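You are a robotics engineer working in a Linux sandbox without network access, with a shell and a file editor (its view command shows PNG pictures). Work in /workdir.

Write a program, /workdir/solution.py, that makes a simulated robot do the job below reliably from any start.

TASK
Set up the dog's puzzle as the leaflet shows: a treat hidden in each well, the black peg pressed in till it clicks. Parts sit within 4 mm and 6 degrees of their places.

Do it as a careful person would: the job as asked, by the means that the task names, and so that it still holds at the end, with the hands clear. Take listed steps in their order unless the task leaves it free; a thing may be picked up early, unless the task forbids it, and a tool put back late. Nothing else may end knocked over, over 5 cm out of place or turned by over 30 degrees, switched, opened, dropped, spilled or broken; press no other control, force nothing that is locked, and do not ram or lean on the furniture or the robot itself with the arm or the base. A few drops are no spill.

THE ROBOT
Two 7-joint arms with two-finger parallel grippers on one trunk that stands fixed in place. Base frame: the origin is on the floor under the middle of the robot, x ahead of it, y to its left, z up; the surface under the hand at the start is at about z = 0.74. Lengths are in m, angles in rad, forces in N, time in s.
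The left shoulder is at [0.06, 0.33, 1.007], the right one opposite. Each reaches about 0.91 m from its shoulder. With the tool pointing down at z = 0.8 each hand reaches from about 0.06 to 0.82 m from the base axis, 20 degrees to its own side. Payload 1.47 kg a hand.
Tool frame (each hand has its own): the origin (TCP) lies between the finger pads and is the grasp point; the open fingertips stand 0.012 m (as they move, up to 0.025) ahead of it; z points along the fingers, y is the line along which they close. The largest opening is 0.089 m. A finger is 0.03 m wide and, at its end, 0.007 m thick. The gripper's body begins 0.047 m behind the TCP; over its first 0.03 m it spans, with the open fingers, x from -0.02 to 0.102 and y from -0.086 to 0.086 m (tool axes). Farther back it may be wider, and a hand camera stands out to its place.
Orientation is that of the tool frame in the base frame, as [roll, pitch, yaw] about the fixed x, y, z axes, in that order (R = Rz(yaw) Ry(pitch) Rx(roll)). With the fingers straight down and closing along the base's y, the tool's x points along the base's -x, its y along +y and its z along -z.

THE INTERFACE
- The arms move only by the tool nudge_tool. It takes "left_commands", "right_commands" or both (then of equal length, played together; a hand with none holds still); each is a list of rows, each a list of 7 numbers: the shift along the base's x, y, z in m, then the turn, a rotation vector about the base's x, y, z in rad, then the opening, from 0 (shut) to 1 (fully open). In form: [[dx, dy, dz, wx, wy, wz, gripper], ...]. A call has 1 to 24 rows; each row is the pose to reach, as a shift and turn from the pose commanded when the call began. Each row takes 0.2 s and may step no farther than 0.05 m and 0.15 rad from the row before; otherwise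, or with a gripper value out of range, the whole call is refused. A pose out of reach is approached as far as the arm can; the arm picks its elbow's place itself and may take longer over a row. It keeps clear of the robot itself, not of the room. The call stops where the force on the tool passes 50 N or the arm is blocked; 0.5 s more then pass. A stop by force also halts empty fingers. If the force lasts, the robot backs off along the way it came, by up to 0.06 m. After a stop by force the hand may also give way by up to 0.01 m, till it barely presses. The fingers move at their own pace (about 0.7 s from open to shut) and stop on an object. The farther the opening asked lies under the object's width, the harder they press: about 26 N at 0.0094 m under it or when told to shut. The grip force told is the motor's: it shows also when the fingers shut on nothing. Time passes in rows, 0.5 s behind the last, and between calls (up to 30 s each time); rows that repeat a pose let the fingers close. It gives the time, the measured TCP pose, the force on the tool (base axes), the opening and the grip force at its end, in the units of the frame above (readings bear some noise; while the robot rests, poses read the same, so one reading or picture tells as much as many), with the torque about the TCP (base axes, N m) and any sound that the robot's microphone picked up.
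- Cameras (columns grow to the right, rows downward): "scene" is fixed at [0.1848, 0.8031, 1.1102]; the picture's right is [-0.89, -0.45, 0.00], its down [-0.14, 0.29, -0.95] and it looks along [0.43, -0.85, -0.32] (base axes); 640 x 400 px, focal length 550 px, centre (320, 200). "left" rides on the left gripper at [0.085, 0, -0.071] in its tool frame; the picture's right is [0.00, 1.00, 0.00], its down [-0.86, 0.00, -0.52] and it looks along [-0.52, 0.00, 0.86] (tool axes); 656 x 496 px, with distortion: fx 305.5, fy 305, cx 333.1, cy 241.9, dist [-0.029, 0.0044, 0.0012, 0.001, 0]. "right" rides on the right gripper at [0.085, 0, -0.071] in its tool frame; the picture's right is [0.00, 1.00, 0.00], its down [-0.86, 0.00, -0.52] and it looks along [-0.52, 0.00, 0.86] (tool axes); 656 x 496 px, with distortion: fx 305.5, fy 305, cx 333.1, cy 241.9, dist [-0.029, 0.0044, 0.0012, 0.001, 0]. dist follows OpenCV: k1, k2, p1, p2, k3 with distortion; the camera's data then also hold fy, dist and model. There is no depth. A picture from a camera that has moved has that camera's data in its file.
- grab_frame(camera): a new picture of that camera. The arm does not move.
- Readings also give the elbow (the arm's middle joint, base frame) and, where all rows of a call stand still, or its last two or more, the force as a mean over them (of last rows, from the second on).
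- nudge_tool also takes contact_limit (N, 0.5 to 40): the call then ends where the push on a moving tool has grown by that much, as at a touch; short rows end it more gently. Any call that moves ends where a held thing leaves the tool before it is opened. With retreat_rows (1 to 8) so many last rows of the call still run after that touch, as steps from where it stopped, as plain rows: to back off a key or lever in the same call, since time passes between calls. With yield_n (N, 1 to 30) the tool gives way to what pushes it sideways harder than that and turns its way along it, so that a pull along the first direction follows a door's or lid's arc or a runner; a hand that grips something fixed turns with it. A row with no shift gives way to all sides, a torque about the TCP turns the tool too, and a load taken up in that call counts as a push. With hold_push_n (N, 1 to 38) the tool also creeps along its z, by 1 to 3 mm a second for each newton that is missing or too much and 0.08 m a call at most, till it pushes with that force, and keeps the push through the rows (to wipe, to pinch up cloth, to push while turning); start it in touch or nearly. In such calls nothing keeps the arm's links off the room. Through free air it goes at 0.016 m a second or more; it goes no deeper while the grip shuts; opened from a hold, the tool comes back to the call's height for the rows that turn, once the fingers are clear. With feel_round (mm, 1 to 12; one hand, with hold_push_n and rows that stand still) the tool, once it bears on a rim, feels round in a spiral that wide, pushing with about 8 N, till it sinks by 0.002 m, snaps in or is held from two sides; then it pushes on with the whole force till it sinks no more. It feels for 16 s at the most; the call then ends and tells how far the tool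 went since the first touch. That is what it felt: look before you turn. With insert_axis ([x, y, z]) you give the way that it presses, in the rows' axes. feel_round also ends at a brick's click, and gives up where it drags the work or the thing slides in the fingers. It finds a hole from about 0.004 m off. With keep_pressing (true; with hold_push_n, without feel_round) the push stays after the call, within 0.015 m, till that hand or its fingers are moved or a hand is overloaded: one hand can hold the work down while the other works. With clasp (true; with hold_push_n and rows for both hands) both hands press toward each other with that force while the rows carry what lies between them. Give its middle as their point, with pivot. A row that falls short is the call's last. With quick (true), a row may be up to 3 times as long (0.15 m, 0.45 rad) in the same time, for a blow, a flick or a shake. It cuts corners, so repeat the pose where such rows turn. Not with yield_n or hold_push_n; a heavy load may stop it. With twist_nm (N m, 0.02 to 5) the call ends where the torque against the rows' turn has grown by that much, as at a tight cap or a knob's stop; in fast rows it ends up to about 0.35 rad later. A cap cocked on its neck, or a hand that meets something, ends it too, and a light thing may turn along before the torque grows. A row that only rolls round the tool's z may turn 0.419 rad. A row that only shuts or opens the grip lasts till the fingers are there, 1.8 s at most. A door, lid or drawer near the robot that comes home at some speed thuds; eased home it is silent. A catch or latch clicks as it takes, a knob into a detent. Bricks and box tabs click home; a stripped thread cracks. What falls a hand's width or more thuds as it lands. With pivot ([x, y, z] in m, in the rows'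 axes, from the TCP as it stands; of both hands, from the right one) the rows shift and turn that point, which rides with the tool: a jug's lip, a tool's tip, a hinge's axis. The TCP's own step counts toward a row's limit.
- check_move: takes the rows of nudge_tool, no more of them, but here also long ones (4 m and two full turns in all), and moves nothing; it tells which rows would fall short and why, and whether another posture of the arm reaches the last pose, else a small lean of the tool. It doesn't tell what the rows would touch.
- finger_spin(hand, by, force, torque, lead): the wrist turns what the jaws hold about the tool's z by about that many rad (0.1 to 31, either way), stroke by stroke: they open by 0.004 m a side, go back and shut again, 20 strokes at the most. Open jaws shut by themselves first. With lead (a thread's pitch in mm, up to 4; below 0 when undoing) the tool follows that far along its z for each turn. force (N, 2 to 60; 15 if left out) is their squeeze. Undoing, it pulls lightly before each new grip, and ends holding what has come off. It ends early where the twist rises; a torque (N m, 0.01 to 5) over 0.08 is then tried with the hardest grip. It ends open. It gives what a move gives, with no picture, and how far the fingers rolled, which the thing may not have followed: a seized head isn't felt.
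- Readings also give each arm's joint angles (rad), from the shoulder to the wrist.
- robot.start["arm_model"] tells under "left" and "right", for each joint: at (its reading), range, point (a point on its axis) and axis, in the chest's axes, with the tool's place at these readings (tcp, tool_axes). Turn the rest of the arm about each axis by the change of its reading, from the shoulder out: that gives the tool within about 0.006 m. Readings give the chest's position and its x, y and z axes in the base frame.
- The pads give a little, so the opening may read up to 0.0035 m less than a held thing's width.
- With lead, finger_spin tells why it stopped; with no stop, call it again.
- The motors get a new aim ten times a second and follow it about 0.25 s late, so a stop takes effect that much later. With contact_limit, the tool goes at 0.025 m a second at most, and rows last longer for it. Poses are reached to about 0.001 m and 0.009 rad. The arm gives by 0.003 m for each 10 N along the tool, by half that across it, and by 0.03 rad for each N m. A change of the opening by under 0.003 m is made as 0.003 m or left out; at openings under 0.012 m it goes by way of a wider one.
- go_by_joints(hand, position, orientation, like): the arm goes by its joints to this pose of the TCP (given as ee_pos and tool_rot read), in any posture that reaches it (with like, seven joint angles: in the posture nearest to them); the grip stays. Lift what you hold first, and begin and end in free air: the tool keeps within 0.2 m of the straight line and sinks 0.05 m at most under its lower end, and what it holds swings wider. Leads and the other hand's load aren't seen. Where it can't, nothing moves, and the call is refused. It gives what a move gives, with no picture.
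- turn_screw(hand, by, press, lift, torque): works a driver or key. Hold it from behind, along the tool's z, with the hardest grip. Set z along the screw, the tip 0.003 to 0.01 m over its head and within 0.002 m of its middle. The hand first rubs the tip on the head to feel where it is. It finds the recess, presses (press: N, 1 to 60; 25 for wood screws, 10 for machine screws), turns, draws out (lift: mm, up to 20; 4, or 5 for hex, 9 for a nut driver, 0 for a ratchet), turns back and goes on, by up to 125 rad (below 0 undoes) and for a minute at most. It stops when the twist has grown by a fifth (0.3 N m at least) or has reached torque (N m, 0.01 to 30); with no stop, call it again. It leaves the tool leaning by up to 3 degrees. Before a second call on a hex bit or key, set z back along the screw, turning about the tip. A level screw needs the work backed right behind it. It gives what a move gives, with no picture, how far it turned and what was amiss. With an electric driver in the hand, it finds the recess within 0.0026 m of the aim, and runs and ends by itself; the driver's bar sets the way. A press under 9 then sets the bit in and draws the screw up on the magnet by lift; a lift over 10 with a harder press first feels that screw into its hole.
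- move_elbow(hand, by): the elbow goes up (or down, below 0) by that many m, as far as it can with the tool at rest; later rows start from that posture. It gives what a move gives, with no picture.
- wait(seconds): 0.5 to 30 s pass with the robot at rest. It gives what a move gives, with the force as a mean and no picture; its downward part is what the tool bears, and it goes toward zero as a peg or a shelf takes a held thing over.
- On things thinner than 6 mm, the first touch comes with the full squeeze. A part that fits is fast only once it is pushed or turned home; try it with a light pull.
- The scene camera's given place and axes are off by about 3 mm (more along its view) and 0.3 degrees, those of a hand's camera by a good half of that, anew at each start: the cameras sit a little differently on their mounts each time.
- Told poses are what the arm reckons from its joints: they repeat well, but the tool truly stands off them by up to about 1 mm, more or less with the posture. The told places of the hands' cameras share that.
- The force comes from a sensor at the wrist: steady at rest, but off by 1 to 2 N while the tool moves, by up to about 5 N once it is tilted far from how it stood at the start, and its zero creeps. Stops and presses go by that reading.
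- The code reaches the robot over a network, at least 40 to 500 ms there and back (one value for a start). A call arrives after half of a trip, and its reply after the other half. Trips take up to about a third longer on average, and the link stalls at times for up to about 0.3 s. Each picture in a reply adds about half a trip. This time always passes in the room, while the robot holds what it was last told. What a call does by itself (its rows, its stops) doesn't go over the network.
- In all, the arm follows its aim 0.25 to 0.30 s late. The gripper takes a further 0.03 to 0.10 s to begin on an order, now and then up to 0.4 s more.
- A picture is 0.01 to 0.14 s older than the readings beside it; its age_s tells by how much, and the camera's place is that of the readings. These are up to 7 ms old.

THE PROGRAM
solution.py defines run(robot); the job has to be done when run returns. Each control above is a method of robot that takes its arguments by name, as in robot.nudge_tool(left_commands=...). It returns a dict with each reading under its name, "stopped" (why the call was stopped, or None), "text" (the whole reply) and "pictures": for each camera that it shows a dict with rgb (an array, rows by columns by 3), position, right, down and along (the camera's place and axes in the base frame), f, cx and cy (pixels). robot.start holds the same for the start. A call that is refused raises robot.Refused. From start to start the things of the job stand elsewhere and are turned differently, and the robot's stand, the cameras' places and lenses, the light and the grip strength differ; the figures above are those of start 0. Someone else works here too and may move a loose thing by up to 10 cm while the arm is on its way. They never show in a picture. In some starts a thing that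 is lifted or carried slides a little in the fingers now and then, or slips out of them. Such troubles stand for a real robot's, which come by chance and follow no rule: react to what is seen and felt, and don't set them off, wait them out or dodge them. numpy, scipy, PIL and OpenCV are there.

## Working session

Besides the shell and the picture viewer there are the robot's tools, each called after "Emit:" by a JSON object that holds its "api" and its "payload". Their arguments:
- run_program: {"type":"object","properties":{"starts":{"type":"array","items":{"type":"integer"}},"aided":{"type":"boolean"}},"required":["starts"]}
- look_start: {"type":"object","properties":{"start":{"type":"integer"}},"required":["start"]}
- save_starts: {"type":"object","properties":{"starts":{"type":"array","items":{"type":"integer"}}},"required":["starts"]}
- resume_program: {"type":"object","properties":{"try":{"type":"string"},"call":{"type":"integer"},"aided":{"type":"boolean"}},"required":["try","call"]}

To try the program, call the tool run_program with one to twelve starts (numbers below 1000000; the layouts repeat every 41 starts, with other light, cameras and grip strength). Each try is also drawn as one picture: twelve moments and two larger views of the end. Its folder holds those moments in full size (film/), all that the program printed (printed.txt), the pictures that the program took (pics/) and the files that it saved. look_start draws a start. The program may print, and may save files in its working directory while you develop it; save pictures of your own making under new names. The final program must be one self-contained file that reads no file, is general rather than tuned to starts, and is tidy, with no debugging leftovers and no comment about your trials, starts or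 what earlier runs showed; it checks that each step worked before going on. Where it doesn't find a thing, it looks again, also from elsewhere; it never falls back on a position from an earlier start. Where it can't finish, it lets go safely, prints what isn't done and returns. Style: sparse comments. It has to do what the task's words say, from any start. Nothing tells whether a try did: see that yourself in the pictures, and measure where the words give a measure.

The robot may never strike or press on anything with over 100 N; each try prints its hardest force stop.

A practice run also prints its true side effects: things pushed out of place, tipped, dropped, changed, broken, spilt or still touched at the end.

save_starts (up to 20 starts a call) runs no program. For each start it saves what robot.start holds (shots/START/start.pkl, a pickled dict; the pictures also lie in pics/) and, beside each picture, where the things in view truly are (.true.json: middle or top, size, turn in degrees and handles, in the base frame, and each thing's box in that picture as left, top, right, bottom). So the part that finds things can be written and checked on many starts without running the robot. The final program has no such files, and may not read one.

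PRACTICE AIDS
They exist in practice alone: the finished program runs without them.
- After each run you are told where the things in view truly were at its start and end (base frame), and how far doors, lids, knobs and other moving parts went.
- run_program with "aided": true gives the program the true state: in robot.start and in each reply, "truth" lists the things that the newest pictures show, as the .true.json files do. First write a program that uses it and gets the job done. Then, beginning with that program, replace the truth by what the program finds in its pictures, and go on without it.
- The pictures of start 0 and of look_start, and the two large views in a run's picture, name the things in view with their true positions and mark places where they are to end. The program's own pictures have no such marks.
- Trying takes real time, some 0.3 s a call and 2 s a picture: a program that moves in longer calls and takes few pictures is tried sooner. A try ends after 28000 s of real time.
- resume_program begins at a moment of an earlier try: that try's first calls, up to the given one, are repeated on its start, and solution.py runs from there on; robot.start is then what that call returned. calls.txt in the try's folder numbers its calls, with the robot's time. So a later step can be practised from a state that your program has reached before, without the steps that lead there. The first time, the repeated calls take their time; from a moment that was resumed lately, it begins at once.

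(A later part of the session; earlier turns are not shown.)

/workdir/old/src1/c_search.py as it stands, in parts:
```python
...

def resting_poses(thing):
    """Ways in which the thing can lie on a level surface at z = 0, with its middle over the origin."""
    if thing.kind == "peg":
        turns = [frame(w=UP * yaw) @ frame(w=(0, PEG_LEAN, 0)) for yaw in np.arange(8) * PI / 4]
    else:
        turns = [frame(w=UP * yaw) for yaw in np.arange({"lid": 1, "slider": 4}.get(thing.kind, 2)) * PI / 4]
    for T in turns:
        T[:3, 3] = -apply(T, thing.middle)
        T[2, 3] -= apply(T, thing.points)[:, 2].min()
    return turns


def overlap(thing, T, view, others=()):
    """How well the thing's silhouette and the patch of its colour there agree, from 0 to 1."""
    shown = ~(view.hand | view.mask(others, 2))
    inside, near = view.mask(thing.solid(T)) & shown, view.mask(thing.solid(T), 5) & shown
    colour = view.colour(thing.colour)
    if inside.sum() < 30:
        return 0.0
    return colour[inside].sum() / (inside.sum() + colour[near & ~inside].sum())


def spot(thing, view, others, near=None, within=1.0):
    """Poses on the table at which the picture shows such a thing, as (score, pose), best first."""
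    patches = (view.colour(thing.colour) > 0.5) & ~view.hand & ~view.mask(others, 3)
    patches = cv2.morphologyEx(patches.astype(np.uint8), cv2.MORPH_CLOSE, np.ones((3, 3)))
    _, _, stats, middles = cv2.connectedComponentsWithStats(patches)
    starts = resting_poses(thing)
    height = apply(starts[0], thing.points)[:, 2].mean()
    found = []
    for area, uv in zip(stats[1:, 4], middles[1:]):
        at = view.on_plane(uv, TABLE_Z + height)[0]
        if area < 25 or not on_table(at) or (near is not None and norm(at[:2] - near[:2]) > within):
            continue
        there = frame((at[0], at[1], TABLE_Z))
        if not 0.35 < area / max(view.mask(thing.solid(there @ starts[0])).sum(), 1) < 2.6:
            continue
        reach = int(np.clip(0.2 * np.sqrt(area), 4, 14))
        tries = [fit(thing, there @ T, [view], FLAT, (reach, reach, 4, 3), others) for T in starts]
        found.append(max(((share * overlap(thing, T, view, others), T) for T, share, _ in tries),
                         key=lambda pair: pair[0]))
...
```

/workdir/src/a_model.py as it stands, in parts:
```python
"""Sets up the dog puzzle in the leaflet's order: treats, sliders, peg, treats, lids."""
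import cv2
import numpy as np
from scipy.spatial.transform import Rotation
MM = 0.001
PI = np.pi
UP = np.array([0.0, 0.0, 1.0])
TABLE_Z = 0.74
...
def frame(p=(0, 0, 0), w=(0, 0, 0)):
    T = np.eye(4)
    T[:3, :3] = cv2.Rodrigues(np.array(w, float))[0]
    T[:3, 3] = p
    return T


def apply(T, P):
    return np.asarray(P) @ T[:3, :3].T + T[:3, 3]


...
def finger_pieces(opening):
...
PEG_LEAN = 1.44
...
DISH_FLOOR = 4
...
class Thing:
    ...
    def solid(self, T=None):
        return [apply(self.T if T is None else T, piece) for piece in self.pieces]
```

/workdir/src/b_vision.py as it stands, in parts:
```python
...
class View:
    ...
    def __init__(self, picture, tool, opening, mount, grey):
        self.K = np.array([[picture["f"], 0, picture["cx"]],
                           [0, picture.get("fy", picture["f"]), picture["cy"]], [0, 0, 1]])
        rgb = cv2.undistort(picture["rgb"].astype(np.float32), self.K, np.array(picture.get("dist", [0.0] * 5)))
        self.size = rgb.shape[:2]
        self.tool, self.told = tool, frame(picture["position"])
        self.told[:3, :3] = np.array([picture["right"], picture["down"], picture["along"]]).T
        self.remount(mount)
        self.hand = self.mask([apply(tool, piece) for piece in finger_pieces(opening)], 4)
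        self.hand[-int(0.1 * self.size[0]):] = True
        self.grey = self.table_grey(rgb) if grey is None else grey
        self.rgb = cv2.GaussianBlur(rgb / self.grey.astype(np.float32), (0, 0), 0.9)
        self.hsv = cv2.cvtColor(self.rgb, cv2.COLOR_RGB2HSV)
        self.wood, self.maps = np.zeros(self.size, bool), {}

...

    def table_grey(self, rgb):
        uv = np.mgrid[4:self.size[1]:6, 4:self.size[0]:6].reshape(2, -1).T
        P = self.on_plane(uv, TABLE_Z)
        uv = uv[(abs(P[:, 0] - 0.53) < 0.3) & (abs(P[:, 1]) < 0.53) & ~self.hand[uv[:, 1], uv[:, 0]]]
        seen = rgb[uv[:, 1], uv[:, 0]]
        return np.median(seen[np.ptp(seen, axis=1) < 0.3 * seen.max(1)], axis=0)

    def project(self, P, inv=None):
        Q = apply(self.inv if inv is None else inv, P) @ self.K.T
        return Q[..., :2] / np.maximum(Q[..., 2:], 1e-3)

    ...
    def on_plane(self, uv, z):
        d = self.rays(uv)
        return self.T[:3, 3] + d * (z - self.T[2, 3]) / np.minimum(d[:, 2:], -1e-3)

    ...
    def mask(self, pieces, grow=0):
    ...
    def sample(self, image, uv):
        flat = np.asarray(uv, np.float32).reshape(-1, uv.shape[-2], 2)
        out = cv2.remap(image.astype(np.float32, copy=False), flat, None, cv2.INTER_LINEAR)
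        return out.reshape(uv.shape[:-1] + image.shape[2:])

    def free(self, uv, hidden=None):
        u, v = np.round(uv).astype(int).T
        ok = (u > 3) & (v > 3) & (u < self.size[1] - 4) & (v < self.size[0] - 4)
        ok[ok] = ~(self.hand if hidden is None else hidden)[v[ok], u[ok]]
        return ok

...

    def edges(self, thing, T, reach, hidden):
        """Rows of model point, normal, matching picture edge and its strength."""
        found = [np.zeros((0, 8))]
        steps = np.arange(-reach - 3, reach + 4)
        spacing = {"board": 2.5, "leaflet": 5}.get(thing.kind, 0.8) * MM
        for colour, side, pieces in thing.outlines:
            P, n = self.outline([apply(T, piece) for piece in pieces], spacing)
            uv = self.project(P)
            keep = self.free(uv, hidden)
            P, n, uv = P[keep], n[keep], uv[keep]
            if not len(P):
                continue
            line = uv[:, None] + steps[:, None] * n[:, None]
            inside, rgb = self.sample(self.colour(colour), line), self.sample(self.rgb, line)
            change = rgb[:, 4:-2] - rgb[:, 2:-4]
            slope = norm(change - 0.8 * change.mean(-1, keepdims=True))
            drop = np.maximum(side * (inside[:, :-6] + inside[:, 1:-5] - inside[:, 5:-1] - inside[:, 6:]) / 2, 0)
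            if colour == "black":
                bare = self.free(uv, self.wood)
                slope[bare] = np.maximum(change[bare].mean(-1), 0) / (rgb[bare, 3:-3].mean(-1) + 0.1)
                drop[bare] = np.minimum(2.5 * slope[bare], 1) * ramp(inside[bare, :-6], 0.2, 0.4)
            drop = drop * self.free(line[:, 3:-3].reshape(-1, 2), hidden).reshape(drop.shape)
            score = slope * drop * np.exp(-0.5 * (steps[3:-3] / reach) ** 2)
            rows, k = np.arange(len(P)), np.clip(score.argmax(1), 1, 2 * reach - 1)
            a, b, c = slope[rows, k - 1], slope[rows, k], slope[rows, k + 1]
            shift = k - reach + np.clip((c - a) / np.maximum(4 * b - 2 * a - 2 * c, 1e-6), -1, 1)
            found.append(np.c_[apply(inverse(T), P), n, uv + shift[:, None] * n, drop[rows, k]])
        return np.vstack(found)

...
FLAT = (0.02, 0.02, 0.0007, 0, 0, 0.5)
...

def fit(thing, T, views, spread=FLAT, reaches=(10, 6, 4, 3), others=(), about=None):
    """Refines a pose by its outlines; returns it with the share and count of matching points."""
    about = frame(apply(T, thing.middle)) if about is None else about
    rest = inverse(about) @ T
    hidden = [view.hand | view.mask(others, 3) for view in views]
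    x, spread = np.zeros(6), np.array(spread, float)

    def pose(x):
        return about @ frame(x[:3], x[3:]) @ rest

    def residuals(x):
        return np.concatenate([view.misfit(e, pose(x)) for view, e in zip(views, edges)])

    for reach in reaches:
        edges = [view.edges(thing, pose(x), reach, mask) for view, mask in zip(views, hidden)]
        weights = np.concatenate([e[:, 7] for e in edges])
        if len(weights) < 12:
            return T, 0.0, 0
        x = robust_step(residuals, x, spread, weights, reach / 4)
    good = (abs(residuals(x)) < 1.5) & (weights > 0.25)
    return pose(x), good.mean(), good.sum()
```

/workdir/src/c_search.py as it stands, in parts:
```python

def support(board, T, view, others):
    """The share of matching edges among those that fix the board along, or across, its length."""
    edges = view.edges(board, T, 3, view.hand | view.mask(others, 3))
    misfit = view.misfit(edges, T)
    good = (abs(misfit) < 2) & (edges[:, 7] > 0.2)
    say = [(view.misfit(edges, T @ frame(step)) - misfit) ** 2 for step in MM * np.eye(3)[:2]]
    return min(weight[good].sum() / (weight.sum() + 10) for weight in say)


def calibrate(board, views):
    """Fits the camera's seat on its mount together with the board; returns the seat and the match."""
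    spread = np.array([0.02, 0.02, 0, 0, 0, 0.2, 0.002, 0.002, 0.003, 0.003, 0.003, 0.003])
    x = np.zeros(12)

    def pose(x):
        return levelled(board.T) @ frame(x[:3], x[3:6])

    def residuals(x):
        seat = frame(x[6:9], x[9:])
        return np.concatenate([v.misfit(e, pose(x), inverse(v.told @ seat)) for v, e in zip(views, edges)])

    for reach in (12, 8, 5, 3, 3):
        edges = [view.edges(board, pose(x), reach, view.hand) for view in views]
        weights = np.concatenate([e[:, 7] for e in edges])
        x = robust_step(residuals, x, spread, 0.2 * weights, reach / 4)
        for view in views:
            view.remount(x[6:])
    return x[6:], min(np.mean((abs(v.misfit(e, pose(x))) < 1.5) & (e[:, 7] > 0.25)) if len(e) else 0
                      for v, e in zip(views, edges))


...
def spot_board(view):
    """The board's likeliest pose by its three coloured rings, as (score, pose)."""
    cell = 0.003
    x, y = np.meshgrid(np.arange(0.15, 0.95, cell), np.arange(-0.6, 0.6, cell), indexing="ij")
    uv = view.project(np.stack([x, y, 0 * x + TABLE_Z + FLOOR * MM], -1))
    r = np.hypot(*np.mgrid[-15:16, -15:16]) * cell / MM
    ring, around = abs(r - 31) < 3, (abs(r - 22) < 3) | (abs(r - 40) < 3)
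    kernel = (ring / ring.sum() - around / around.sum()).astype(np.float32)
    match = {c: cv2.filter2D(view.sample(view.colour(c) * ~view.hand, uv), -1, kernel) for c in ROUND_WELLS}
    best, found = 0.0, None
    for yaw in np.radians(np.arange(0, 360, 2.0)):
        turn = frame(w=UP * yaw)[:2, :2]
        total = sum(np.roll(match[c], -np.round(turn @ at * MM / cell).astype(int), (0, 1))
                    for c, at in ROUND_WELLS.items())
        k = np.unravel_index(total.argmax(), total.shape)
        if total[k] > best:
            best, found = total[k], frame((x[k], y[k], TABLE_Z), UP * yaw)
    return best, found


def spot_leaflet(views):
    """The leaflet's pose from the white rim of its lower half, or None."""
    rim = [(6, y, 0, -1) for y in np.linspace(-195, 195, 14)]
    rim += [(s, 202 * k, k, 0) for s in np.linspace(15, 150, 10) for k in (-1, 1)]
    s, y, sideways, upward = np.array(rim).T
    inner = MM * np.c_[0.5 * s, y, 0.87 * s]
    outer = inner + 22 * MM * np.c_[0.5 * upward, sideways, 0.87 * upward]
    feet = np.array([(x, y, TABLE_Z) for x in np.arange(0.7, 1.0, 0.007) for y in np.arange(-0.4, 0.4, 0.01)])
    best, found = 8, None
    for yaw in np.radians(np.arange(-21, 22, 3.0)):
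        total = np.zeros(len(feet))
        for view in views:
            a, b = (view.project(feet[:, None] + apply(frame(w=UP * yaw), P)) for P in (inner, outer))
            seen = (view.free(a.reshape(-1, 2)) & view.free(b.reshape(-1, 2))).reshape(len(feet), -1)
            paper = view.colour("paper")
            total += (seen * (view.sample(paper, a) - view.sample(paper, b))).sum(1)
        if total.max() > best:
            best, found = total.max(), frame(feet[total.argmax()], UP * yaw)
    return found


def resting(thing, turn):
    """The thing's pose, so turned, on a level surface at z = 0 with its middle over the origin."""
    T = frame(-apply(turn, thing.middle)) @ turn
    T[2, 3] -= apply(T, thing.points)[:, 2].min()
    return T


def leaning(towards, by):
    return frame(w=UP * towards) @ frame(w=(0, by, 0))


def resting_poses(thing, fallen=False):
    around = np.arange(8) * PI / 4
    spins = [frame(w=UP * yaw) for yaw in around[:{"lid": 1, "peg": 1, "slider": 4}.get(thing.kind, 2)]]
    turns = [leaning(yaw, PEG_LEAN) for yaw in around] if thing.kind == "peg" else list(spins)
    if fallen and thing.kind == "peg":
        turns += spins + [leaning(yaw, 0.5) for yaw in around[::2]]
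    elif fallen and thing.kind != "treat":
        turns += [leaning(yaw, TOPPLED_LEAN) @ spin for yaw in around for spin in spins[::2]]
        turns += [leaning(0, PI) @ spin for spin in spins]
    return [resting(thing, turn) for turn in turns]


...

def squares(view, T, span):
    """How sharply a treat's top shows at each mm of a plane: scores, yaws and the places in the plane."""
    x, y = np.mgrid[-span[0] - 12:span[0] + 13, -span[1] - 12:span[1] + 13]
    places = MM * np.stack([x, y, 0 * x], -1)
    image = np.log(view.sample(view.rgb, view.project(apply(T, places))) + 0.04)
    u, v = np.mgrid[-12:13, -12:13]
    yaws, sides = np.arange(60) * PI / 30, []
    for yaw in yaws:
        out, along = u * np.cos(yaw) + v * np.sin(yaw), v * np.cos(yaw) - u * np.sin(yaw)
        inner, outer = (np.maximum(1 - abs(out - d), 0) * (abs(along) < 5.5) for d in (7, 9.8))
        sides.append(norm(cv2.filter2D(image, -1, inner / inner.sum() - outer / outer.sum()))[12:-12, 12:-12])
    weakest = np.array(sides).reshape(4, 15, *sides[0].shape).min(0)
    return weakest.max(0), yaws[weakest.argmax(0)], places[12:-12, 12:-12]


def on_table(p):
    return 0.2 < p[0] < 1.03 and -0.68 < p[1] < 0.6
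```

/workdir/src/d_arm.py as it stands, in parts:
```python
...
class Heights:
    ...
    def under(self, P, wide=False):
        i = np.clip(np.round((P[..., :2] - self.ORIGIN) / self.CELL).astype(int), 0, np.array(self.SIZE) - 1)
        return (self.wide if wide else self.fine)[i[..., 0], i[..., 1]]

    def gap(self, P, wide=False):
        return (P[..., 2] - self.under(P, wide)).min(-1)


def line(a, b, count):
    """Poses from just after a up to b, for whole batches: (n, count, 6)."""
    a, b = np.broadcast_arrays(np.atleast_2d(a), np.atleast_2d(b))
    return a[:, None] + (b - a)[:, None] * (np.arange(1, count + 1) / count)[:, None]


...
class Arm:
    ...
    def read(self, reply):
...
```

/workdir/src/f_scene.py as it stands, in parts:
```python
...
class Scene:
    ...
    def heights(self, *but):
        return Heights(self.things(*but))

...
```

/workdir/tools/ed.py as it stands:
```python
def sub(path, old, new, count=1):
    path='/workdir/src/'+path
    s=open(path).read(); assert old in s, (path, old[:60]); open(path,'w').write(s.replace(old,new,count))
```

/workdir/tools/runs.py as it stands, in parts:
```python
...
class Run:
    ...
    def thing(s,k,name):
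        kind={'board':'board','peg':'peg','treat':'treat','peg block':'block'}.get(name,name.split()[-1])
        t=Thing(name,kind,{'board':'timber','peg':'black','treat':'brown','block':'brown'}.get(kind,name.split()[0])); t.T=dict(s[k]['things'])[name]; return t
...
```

```bash
cd /workdir; python - <<'E'
import sys,re; sys.path.insert(0,'tools')
from ed import sub
sub('a_model.py','import cv2\n','import copy\n\nimport cv2\n')
f='b_vision.py'
sub(f,'''        self.hand = self.mask([apply(tool, piece) for piece in finger_pieces(opening)], 4)
        self.hand[-int''','''        self.hidden = self.mask([apply(tool, piece) for piece in finger_pieces(opening)], 4)
        self.hidden[-int''')
sub(f,'~self.hand[uv','~self.hidden[uv')
sub(f,'''    def table_grey(self, rgb):''','''    def without(self, pieces, grow=3):
        """The same picture with the pieces blanked out."""
        view = copy.copy(self)
        view.hidden = self.hidden | self.mask(pieces, grow)
        return view

    def table_grey(self, rgb):''')
sub(f,'''    def free(self, uv, hidden=None):
        u, v = np.round(uv).astype(int).T
        ok = (u > 3) & (v > 3) & (u < self.size[1] - 4) & (v < self.size[0] - 4)
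        ok[ok] = ~(self.hand if hidden is None else hidden)[v[ok], u[ok]]
''','''    def free(self, uv):
        u, v = np.moveaxis(np.round(uv).astype(int), -1, 0)
        ok = (u > 3) & (v > 3) & (u < self.size[1] - 4) & (v < self.size[0] - 4)
        ok[ok] = ~self.hidden[v[ok], u[ok]]
''')
sub(f,'def edges(self, thing, T, reach, hidden):','def edges(self, thing, T, reach):')
sub(f,'keep = self.free(uv, hidden)','keep = self.free(uv)')
sub(f,'bare = self.free(uv, self.wood)','bare = self.sample(self.wood, uv) < 0.5')
sub(f,'drop = drop * self.free(line[:, 3:-3].reshape(-1, 2), hidden).reshape(drop.shape)','drop *= self.free(line[:, 3:-3])')
sub(f,'reaches=(10, 6, 4, 3), others=(), about=None','reaches=(10, 6, 4, 3), about=None')
sub(f,'''    hidden = [view.hand | view.mask(others, 3) for view in views]
''','')
sub(f,'[view.edges(thing, pose(x), reach, mask) for view, mask in zip(views, hidden)]','[view.edges(thing, pose(x), reach) for view in views]')
sub(f,'def support(board, T, view, others):','def support(board, T, view):')
sub(f,'view.edges(board, T, 3, view.hand | view.mask(others, 3))','view.edges(board, T, 3)')
sub(f,'view.edges(board, pose(x), reach, view.hand)','view.edges(board, pose(x), reach)')
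f='c_search.py'
sub(f,'~view.hand, uv','~view.hidden, uv')
sub(f,'seen = (view.free(a.reshape(-1, 2)) & view.free(b.reshape(-1, 2))).reshape(len(feet), -1)\n            paper = view.colour("paper")','seen, paper = view.free(a) & view.free(b), view.colour("paper")')
s=open('src/'+f).read()
i=s.index('def resting_poses'); j=s.index('def squares')
s=s[:i]+'''def resting_poses(thing):
    around = np.arange(8) * PI / 4
    if thing.kind == "peg":
        return [resting(thing, leaning(yaw, PEG_LEAN)) for yaw in around]
    return [resting(thing, frame(w=UP * yaw)) for yaw in around[:{"lid": 1, "slider": 4}.get(thing.kind, 2)]]


def overlap(thing, T, view):
    """How well the thing's silhouette and the patch of its colour there agree, from 0 to 1."""
    inside, near = (view.mask(thing.solid(T), grow) & ~view.hidden for grow in (0, 5))
    colour = view.colour(thing.colour)
    return colour[inside].sum(), inside.sum() + colour[near & ~inside].sum()


def agreement(thing, T, views):
    common, either = np.sum([overlap(thing, T, view) for view in views], 0)
    return common / max(either, 60)


def in_sight(thing, T, view):
    return view.free(view.project(apply(T, thing.points))).mean()


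def patches(view, colour, thinnest=0.0):
    """Areas and middles, in pixels, of the patches of a colour."""
    found = ((view.colour(colour) > 0.5) & ~view.hidden).astype(np.uint8)
    found = cv2.morphologyEx(found, cv2.MORPH_CLOSE, np.ones((3, 3)))
    span = int(thinnest * view.K[0, 0] / (view.T[2, 3] - TABLE_Z)) | 1
    found = cv2.morphologyEx(found, cv2.MORPH_OPEN, cv2.getStructuringElement(cv2.MORPH_ELLIPSE, (span, span)))
    _, _, stats, middles = cv2.connectedComponentsWithStats(found)
    return [(area, uv) for area, uv in zip(stats[1:, 4], middles[1:]) if area >= 25]


def spot(thing, view):
    """Poses at which the picture shows such a thing resting on the table, as (score, pose), best first."""
    starts, found = resting_poses(thing), []
    level = TABLE_Z + (DISH_FLOOR * MM if thing.kind == "treat" else 0)
    for area, uv in patches(view, thing.colour):
        at = view.on_plane(uv, level + apply(starts[0], thing.points)[:, 2].mean())[0]
        there = frame((at[0], at[1], level))
        if on_table(at) and 0.35 < area / max(view.mask(thing.solid(there @ starts[0])).sum(), 1) < 2.6:
            reach = int(np.clip(0.2 * np.sqrt(area), 4, 14))
            score, T = best_fit(thing, [there @ T for T in starts], [view], FLAT, (reach, reach, 4, 3))
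            found.append((score * in_sight(thing, T, view), T))
    return sorted((pair for pair in found if pair[0] > 0.3), key=lambda pair: -pair[0])


def best_fit(thing, starts, views, spread, reaches):
    """The best of the fits that don't sink into the table, as (score, pose)."""
    best = (0.0, starts[0])
    for start in starts:
        T, share, _ = fit(thing, start, views, spread, reaches)
        if share > max(best[0], 0.2) and apply(T, thing.points)[:, 2].min() > TABLE_Z - 0.005:
            best = max(best, (share * agreement(thing, T, views), T), key=lambda pair: pair[0])
    return best


def carve(thing, views, near, heights):
    """Poses near a point, however turned, in which the thing best fills the space that shows its colour."""
    cell, half = 0.003, 11
    P = np.r_[near[:2], TABLE_Z] + cell * np.moveaxis(np.mgrid[-24:25, -24:25, -half:26 + half], 0, -1)
    least, seen = np.ones(P.shape[:3]), np.zeros(P.shape[:3])
    for view in views:
        uv, shown = view.project(P), heights.lets_see(P, view.T[:3, 3])
        shown &= view.free(uv)
        least = np.minimum(least, np.where(shown, view.sample(view.colour(thing.colour), uv), 1))
        seen += shown
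    full = np.where(seen > 1, least, 0.4 * least) - (heights.gap(P[..., None, :]) < -0.004)
    random = np.random.default_rng(0)
    inner = np.vstack([random.dirichlet(np.full(len(piece), 3 / len(piece)), 20) @ piece for piece in thing.pieces])
    spins = np.arange({"slider": 4, "treat": 3}.get(thing.kind, 1)) * PI / (4 if thing.kind == "slider" else 6)
    found = []
    for by in np.linspace(0, PI, 13):
        for towards in np.linspace(0, 2 * PI, max(int(20 * np.sin(by)), 1), endpoint=False):
            for turn in (leaning(towards, by) @ frame(w=UP * spin) for spin in spins):
                steps = half + np.round(apply(turn, inner - thing.middle) / cell).astype(int).clip(-half, half)
                score = sum(full[i:i + 27, j:j + 27, k:k + 26] for i, j, k in steps) / len(steps)
                at = np.unravel_index(score.argmax(), score.shape)
                found.append((score[at], frame(P[tuple(np.add(at, half))]) @ turn @ frame(-thing.middle)))
    return [T for score, T in sorted(found, key=lambda pair: -pair[0])[:8] if score > 0.3]


'''+s[j:]
open('src/'+f,'w').write(s)
sub('d_arm.py','''        return (P[..., 2] - self.under(P, wide)).min(-1)
''','''        return (P[..., 2] - self.under(P, wide)).min(-1)

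    def lets_see(self, P, eye):
        way = (eye - P) / np.maximum(eye[2] - P[..., 2:], 0.01)
        return self.gap(P[..., None, :] + way[..., None, :] * np.linspace(0.002, 0.05, 13)[:, None]) > 0
''')
E
grep -n "hand\b\|others\|overlap\|in_sight\|spot(" src/f_scene.py src/g_motion.py src/h_job.py | grep -v '"\|Trouble'
```

```text
src/f_scene.py:86:        others = self.solids(self.board, self.leaflet)
src/f_scene.py:88:        T = fit(self.board, levelled(self.board.T), [view], spread, (10, 6, 3, 3), others)[0]
src/f_scene.py:90:        self.board.missing = support(self.board, T, view, others) < (0.42 if moved else 0.25)
src/f_scene.py:111:            for score, T in spot(thing, view, backdrop)[:1]:
src/f_scene.py:115:        others = self.solids(*self.treats)
src/f_scene.py:117:            if in_sight(treat, treat.T, view, view.hand | view.mask(others, 3)) == 1:
src/f_scene.py:118:                if overlap(treat, treat.T, view) < 0.1:
src/f_scene.py:120:        for score, T in spot(new_treat(), view, others):
src/f_scene.py:133:        hidden = view.mask(self.solids(self.board), 10) | cv2.dilate(view.hand.astype(np.uint8), np.ones((25, 25)))
src/f_scene.py:154:        shown = ~(view.hand | view.mask(self.solids(lid, self.board, self.leaflet), 3))
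src/f_scene.py:172:            others = self.in_front(thing, view, thing.T)
src/f_scene.py:173:            score, T = best_fit(thing, starts, [view], spread, (12, 8, 5, 3, 3), others)
src/f_scene.py:183:        others = [piece for view in views for piece in self.in_front(thing, view, T)]
src/f_scene.py:187:        score, level = best_fit(thing, starts, views, LEVEL, reaches, others, ground)
src/f_scene.py:188:        better, askew = best_fit(thing, [T, level] + starts, views, LOOSE, reaches, others, ground)
src/h_job.py:68:            others = self.solids(self.board) + self.lookalikes(thing)
src/h_job.py:69:            poses = [T for _, T in spot(thing, view, others, Heights([self.board]))[:3]]Traceback (most recent call last):
  File "<stdin>", line 33, in <module>
  File "/workdir/tools/ed.py", line 3, in sub
    s=open(path).read(); assert old in s, (path, old[:60]); open(path,'w').write(s.replace(old,new,count))
                                ^^^^^^^^
AssertionError: ('/workdir/src/b_vision.py', 'def support(board, T, view, others):')
```

```bash
cd /workdir; ls; ls src old tools; wc -l src/*; diff -rq src old/src4
```

```text
old
pics
runs
shots
solution.py
src
start0
tools
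view
old:
src1
src2
src3
src4

src:
a_model.py
b_vision.py
c_search.py
d_arm.py
e_places.py
f_scene.py
g_motion.py
h_job.py
z_dev.py

tools:
base.py
build.sh
caltest.py
cam.py
dims.py
ed.py
kin.py
lay.py
lg.sh
pegset.py
plantest.py
pv.py
runs.py
shapefit.py
show.py
sim.py
spottest.py
t1.py
t10.py
t11.py
t12.py
t13.py
t14.py
t15.py
t16.py
t17.py
t2.py
t3.py
t4.py
t5.py
t6.py
t7.py
t8.py
t9.py
vis.py
why.py
  164 src/a_model.py
  198 src/b_vision.py
  172 src/c_search.py
  223 src/d_arm.py
  109 src/e_places.py
  211 src/f_scene.py
  138 src/g_motion.py
  461 src/h_job.py
  105 src/z_dev.py
 1781 total
Files src/a_model.py and old/src4/a_model.py differ
Files src/b_vision.py and old/src4/b_vision.py differ
```

```bash
cd /workdir; cat src/a_model.py src/b_vision.py
```

```text
"""Sets up the dog puzzle in the leaflet's order: treats, sliders, peg, treats, lids."""
import copy

import cv2
import numpy as np
from scipy.spatial.transform import Rotation

MM = 0.001
PI = np.pi
UP = np.array([0.0, 0.0, 1.0])
TABLE_Z = 0.74
CAMERA = np.array([0.085, 0.0, -0.071])
CAMERA_PITCH = 0.544


class Trouble(Exception):
    """A step did not work out."""


# ---------------------------------------------------------------- geometry

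def frame(p=(0, 0, 0), w=(0, 0, 0)):
    T = np.eye(4)
    T[:3, :3] = cv2.Rodrigues(np.array(w, float))[0]
    T[:3, 3] = p
    return T


def apply(T, P):
    return np.asarray(P) @ T[:3, :3].T + T[:3, 3]


def inverse(T):
    return np.linalg.inv(T)


def wrap(angle, period=2 * PI):
    return (angle + period / 2) % period - period / 2


def heading(v):
    return np.arctan2(v[..., 1], v[..., 0])


def norm(v):
    return np.linalg.norm(v, axis=-1)


def lean(T):
    return np.arccos(np.clip(T[2, 2], -1, 1))


def levelled(T):
    return frame((T[0, 3], T[1, 3], TABLE_Z), UP * heading(T[:3, 0]))


def tool_axes(pose):
    """Axes of a pose (x, y, z, yaw, tilt, roll): the camera faces yaw, the fingers swing to it by tilt."""
    (c, ct, cr), (s, st, sr) = (np.moveaxis(f(pose[..., 3:, None]), -2, 0) for f in (np.cos, np.sin))
    ahead, left = np.concatenate([ct, 0 * ct, st], -1), np.concatenate([-sr * st, -cr, sr * ct], -1)
    return np.stack([c * ahead - s * left, s * ahead + c * left, np.concatenate([cr * st, -sr, -cr * ct], -1)], -2)


def tool_frame(pose):
    T = frame(pose[:3])
    T[:3, :3] = tool_axes(np.asarray(pose))
    return T


# ---------------------------------------------------------------- shapes, as convex pieces given in mm

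def lathe(*profile, at=(0, 0), sides=36):
    a = np.arange(sides) * 2 * PI / sides
    return MM * np.vstack([np.c_[at[0] + r * np.cos(a), at[1] + r * np.sin(a), 0 * a + z] for r, z in profile])


def box(xs, ys, zs, cuts=2):
    return MM * np.array([(x, y, z) for x in np.linspace(*xs, cuts) for y in ys for z in zs], float)


def plate(half_x, half_y, corner, zs):
    a = np.arange(4)[:, None] * PI / 2 + np.linspace(0, PI / 2, 4)
    middles = np.array([(1, 1), (-1, 1), (-1, -1), (1, -1)]) * (half_x - corner, half_y - corner)
    rim = (middles[:, None] + corner * np.stack([np.cos(a), np.sin(a)], -1)).reshape(-1, 2)
    return MM * np.vstack([np.c_[rim, np.full(len(rim), z)] for z in zs])


def fingertip(opening):
    """How far the fingertips stand ahead of the TCP; they swing on 55 mm links."""
    return np.sqrt(0.055 ** 2 - (opening / 2 - 0.009) ** 2) - 0.030


def finger_pieces(opening):
    w, t = opening / 2 / MM, fingertip(opening) / MM
    one = [box((-15, 15), (w, w + 7), (t - 34, t)),
           box((-10, 10), (w + 1, w + 14), (t - 55, t - 13)),
           np.vstack([box((-15, 15), (w + 4, w + 20), (t - 55, t - 39)), box((-15, 15), (10, 28), (-80, -76))]),
           np.vstack([box((-8, 8), (w + 15, w + 38), (t - 60, t - 52)), box((-8, 8), (27, 43), (-95, -85))])]
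    return one + [piece * (1, -1, 1) for piece in one]


FLOOR = 32
CHANNEL_Y = 45
CHANNEL_WELLS = {"green": (-110, CHANNEL_Y), "orange": (-59, CHANNEL_Y), "purple": (-8, CHANNEL_Y)}
ROUND_WELLS = {"blue": (95, -50), "yellow": (0, -50), "red": (-95, -50)}
WELLS = {**CHANNEL_WELLS, **ROUND_WELLS}
PEG_HOLE = (27.4, CHANNEL_Y)
PEG_LOOSE, PEG_HOME, PEG_LENGTH = 17, 7, 52
PEG_LEAN = 1.44
TOPPLED_LEAN = 2.12
DISH_FLOOR = 4
WELL_FLOOR = 7
TREAT_HEIGHT = 16
BAY = (105, CHANNEL_Y)
SLAB = np.vstack([plate(150, 95, 5, (0, FLOOR)), box((-140, 140), (-95, 95), (0, FLOOR), 15)])
RAILS = [box((-147, 145), (3, 16), (FLOOR, 41), 15), box((-147, 145), (74, 87), (FLOOR, 41), 15),
         box((-147, 60), (3, 24), (41, 46), 11), box((-147, 60), (66, 87), (41, 46), 11),
         box((-147, -136.5), (3, 87), (FLOOR, 46))]

SHAPES = {
    "board": [SLAB] + RAILS,
    "slider": [plate(25, 28, 4.5, (0, 7)), lathe((7.7, 7), (7.7, 20)),
               lathe((7.7, 20), (10.4, 24), (10.4, 32), (8.3, 34))],
    "lid": [lathe((16.5, 0), (16.5, 7)), lathe((26, 7), (26, 12)), lathe((8, 12), (8, 25)),
            lathe((8, 25), (10.5, 29), (10.5, 37), (9, 39))],
    "peg": [lathe((5, 0), (6.5, 1.7), (6.5, 37)), lathe((6.5, 36.5), (11.7, 39), (11.7, 50.7), (10.7, 52))],
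    "treat": [np.vstack([plate(6.7, 6.7, 0.2, (0, 16)), plate(8, 8, 1.5, (0.5, 15.5)), plate(8.5, 8.5, 2, (2, 14))])],
    "block": [plate(25, 25, 2, (0, 18))],
    "leaflet": [MM * np.array([(0.5 * s, y, 0.87 * s) for s in np.linspace(0, 300, 9) for y in (-210, 210)])],
}

# Outlines of the board: colour, whether it lies inside (1) or outside (-1), and pieces.
BOARD_OUTLINES = [("timber", 1, SHAPES["board"]), ("brown", 1, RAILS)] + [
    (colour, side, [lathe((r, FLOOR), at=at, sides=60)])
    for colour, at in ROUND_WELLS.items() for side, r in ((1, 34), (-1, 28))]


def ring_pieces(at):
    inner, outer = (lathe((r, FLOOR), at=at, sides=16) for r in (29.5, 34))
    return [np.array([inner[i - 1], inner[i], outer[i], outer[i - 1]]) for i in range(16)]


# Hue and its half range in degrees, least and most saturation.
COLOURS = {"red": (1, 10, 0.38, 2), "orange": (22, 9, 0.66, 2), "yellow": (49, 8, 0.44, 2),
           "green": (124, 36, 0.19, 2), "blue": (221, 20, 0.24, 2), "purple": (278, 34, 0.19, 2),
           "brown": (17, 12, 0.24, 0.72), "timber": (28, 20, 0.19, 0.7)}


class Thing:
    def __init__(self, name, kind, colour):
        self.name, self.kind, self.colour = name, kind, colour
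        self.pieces = SHAPES[kind]
        self.outlines = BOARD_OUTLINES if kind == "board" else [(colour, 1, self.pieces)]
        self.points = np.vstack(self.pieces)
        self.middle = (self.points.min(0) + self.points.max(0)) / 2
        self.T, self.score, self.missing = None, 0.0, False

    @property
    def centre(self):
        return apply(self.T, self.middle)

    def solid(self, T=None):
        return [apply(self.T if T is None else T, piece) for piece in self.pieces]


# ---------------------------------------------------------------- pictures

def ramp(x, middle, width):
    return np.clip((x - middle) / width + 0.5, 0, 1)


class View:
    """An undistorted hand-camera picture with the table's grey scaled to 1."""

    def __init__(self, picture, tool, opening, mount, grey):
        self.K = np.array([[picture["f"], 0, picture["cx"]],
                           [0, picture.get("fy", picture["f"]), picture["cy"]], [0, 0, 1]])
        rgb = cv2.undistort(picture["rgb"].astype(np.float32), self.K, np.array(picture.get("dist", [0.0] * 5)))
        self.size = rgb.shape[:2]
        self.tool, self.told = tool, frame(picture["position"])
        self.told[:3, :3] = np.array([picture["right"], picture["down"], picture["along"]]).T
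        self.remount(mount)
        self.hidden = self.mask([apply(tool, piece) for piece in finger_pieces(opening)], 4)
        self.hidden[-int(0.1 * self.size[0]):] = True
        self.grey = self.table_grey(rgb) if grey is None else grey
        self.rgb = cv2.GaussianBlur(rgb / self.grey.astype(np.float32), (0, 0), 0.9)
        self.hsv = cv2.cvtColor(self.rgb, cv2.COLOR_RGB2HSV)
        self.wood, self.maps = np.zeros(self.size, bool), {}

    def remount(self, mount):
        self.T = self.told @ frame(mount[:3], mount[3:])
        self.inv = inverse(self.T)

    def without(self, pieces, grow=3):
        """The same picture with the pieces blanked out."""
        view = copy.copy(self)
        view.hidden = self.hidden | self.mask(pieces, grow)
        return view

    def table_grey(self, rgb):
        uv = np.mgrid[4:self.size[1]:6, 4:self.size[0]:6].reshape(2, -1).T
        P = self.on_plane(uv, TABLE_Z)
        uv = uv[(abs(P[:, 0] - 0.53) < 0.3) & (abs(P[:, 1]) < 0.53) & ~self.hidden[uv[:, 1], uv[:, 0]]]
        seen = rgb[uv[:, 1], uv[:, 0]]
        return np.median(seen[np.ptp(seen, axis=1) < 0.3 * seen.max(1)], axis=0)

    def project(self, P, inv=None):
        Q = apply(self.inv if inv is None else inv, P) @ self.K.T
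        return Q[..., :2] / np.maximum(Q[..., 2:], 1e-3)

    def rays(self, uv):
        return (np.c_[np.atleast_2d(uv), np.ones(len(np.atleast_2d(uv)))] @ inverse(self.K).T) @ self.T[:3, :3].T

    def on_plane(self, uv, z):
        d = self.rays(uv)
        return self.T[:3, 3] + d * (z - self.T[2, 3]) / np.minimum(d[:, 2:], -1e-3)

    def hull(self, piece):
        piece = piece[apply(self.inv, piece)[:, 2] > 0.015]
        if len(piece) < 3:
            return piece[:0], np.zeros((0, 2))
        uv = self.project(piece)
        order = cv2.convexHull(uv.astype(np.float32), returnPoints=False).ravel()
        return piece[order], uv[order]

    def mask(self, pieces, grow=0):
        mask = np.zeros(self.size, np.uint8)
        for piece in pieces:
            uv = self.hull(piece)[1]
            if len(uv) > 2:
                corners = np.round(uv * 8).astype(np.int32)
                cv2.fillConvexPoly(mask, corners, 1, cv2.LINE_8, 3)
                if grow:
                    cv2.polylines(mask, [corners], True, 1, 2 * grow, cv2.LINE_8, 3)
        return mask.astype(bool)

    def colour(self, name):
        if name not in self.maps:
            h, s, v = cv2.split(self.hsv)
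            if name == "black":         # against the board, only its lack of colour tells it from shadow
                span = int(0.035 * self.K[0, 0] / (self.T[2, 3] - TABLE_Z)) | 1
                around = cv2.morphologyEx(v, cv2.MORPH_CLOSE, np.ones((span, span))) + 0.01
                self.maps[name] = (ramp(-s * v / (v + 0.1), -0.18, 0.12)
                                   * np.where(self.wood, 1, ramp(-v / around, -0.62, 0.36)))
            elif name == "paper":
                self.maps[name] = ramp(v, 1.25, 0.4) * ramp(-s, -0.2, 0.1)
            else:
                hue, span, least, most = COLOURS[name]
                if name == "orange":        # gloss pales it, but it stays redder than wood
                    s = np.maximum(s, self.rgb[..., 0] - self.rgb[..., 1] + 0.29)
                self.maps[name] = (ramp(-abs(wrap(h - hue, 360)), -span, 0.5 * span) * ramp(s, least, 0.14)
                                   * ramp(-s, -most, 0.1) * ramp(v, 0.14, 0.1))
        return self.maps[name]

    def sample(self, image, uv):
        flat = np.asarray(uv, np.float32).reshape(-1, uv.shape[-2], 2)
        out = cv2.remap(image.astype(np.float32, copy=False), flat, None, cv2.INTER_LINEAR)
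        return out.reshape(uv.shape[:-1] + image.shape[2:])

    def free(self, uv):
        u, v = np.moveaxis(np.round(uv).astype(int), -1, 0)
        ok = (u > 3) & (v > 3) & (u < self.size[1] - 4) & (v < self.size[0] - 4)
        ok[ok] = ~self.hidden[v[ok], u[ok]]
        return ok

    def outline(self, pieces, spacing):
        """Points on the silhouette of the pieces, and its outward normals in the picture."""
        hulls = [hull for hull in map(self.hull, pieces) if len(hull[0]) > 2]
        sides = []
        for _, uv in hulls:
            edge = np.roll(uv, -1, 0) - uv
            normal = edge[:, ::-1] * (1, -1) / (norm(edge)[:, None] + 1e-9)
            sides.append((normal, (normal * uv).sum(1)))
        points, normals = [np.zeros((0, 3))], [np.zeros((0, 2))]
        for i, (P, _) in enumerate(hulls):
            edge = np.roll(P, -1, 0) - P
            ends = np.cumsum(norm(edge))
            s = np.arange(spacing / 2, ends[-1], spacing)
            k = np.searchsorted(ends, s)
            Q, n = P[k] + edge[k] * (1 - (ends[k] - s) / norm(edge)[k])[:, None], sides[i][0][k]
            beside = self.project(Q) + 1.5 * n
            keep = np.ones(len(Q), bool)
            for j, (normal, offset) in enumerate(sides):
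                if j != i:
                    keep &= (beside @ normal.T - offset).max(1) > 0
            points.append(Q[keep])
            normals.append(n[keep])
        return np.vstack(points), np.vstack(normals)

    def edges(self, thing, T, reach):
        """Rows of model point, normal, matching picture edge and its strength."""
        found = [np.zeros((0, 8))]
        steps = np.arange(-reach - 3, reach + 4)
        spacing = {"board": 2.5, "leaflet": 5}.get(thing.kind, 0.8) * MM
        for colour, side, pieces in thing.outlines:
            P, n = self.outline([apply(T, piece) for piece in pieces], spacing)
            uv = self.project(P)
            keep = self.free(uv)
            P, n, uv = P[keep], n[keep], uv[keep]
            if not len(P):
                continue
            line = uv[:, None] + steps[:, None] * n[:, None]
            inside, rgb = self.sample(self.colour(colour), line), self.sample(self.rgb, line)
            change = rgb[:, 4:-2] - rgb[:, 2:-4]
            slope = norm(change - 0.8 * change.mean(-1, keepdims=True))
            drop = np.maximum(side * (inside[:, :-6] + inside[:, 1:-5] - inside[:, 5:-1] - inside[:, 6:]) / 2, 0)
            if colour == "black":
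                bare = self.sample(self.wood, uv) < 0.5
                slope[bare] = np.maximum(change[bare].mean(-1), 0) / (rgb[bare, 3:-3].mean(-1) + 0.1)
                drop[bare] = np.minimum(2.5 * slope[bare], 1) * ramp(inside[bare, :-6], 0.2, 0.4)
            drop *= self.free(line[:, 3:-3])
            score = slope * drop * np.exp(-0.5 * (steps[3:-3] / reach) ** 2)
            rows, k = np.arange(len(P)), np.clip(score.argmax(1), 1, 2 * reach - 1)
            a, b, c = slope[rows, k - 1], slope[rows, k], slope[rows, k + 1]
            shift = k - reach + np.clip((c - a) / np.maximum(4 * b - 2 * a - 2 * c, 1e-6), -1, 1)
            found.append(np.c_[apply(inverse(T), P), n, uv + shift[:, None] * n, drop[rows, k]])
        return np.vstack(found)

    def misfit(self, edges, T, inv=None):
        return ((self.project(apply(T, edges[:, :3]), inv) - edges[:, 5:7]) * edges[:, 3:5]).sum(1)


def robust_step(residuals, x, spread, weights, scale):
    """Reweighted Gauss-Newton on pixel residuals, with x held near zero by its spread."""
    free = np.flatnonzero(spread)
    r = residuals(x)
    J = np.stack([(residuals(x + 1e-5 * np.eye(len(x))[i]) - r) / 1e-5 for i in free], 1)
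    prior, step = 1 / spread[free] ** 2, np.zeros(len(free))
    for _ in range(3):
        w = 0.25 * weights / (1 + ((r + J @ step) / scale) ** 2)
        step = -np.linalg.solve(J.T @ (J * w[:, None]) + np.diag(prior), J.T @ (w * r) + prior * x[free])
    x = x.copy()
    x[free] += step
    return x


FLAT = (0.02, 0.02, 0.0007, 0, 0, 0.5)
LEVEL = (0.02, 0.02, 0.01, 0, 0, 0.5)
LOOSE = (0.02, 0.02, 0.02, 0.5, 0.5, 0.5)


def fit(thing, T, views, spread=FLAT, reaches=(10, 6, 4, 3), about=None):
    """Refines a pose by its outlines; returns it with the share and count of matching points."""
    about = frame(apply(T, thing.middle)) if about is None else about
    rest = inverse(about) @ T
    x, spread = np.zeros(6), np.array(spread, float)

    def pose(x):
        return about @ frame(x[:3], x[3:]) @ rest

    def residuals(x):
        return np.concatenate([view.misfit(e, pose(x)) for view, e in zip(views, edges)])

    for reach in reaches:
        edges = [view.edges(thing, pose(x), reach) for view in views]
        weights = np.concatenate([e[:, 7] for e in edges])
        if len(weights) < 12:
            return T, 0.0, 0
        x = robust_step(residuals, x, spread, weights, reach / 4)
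    good = (abs(residuals(x)) < 1.5) & (weights > 0.25)
    return pose(x), good.mean(), good.sum()
```

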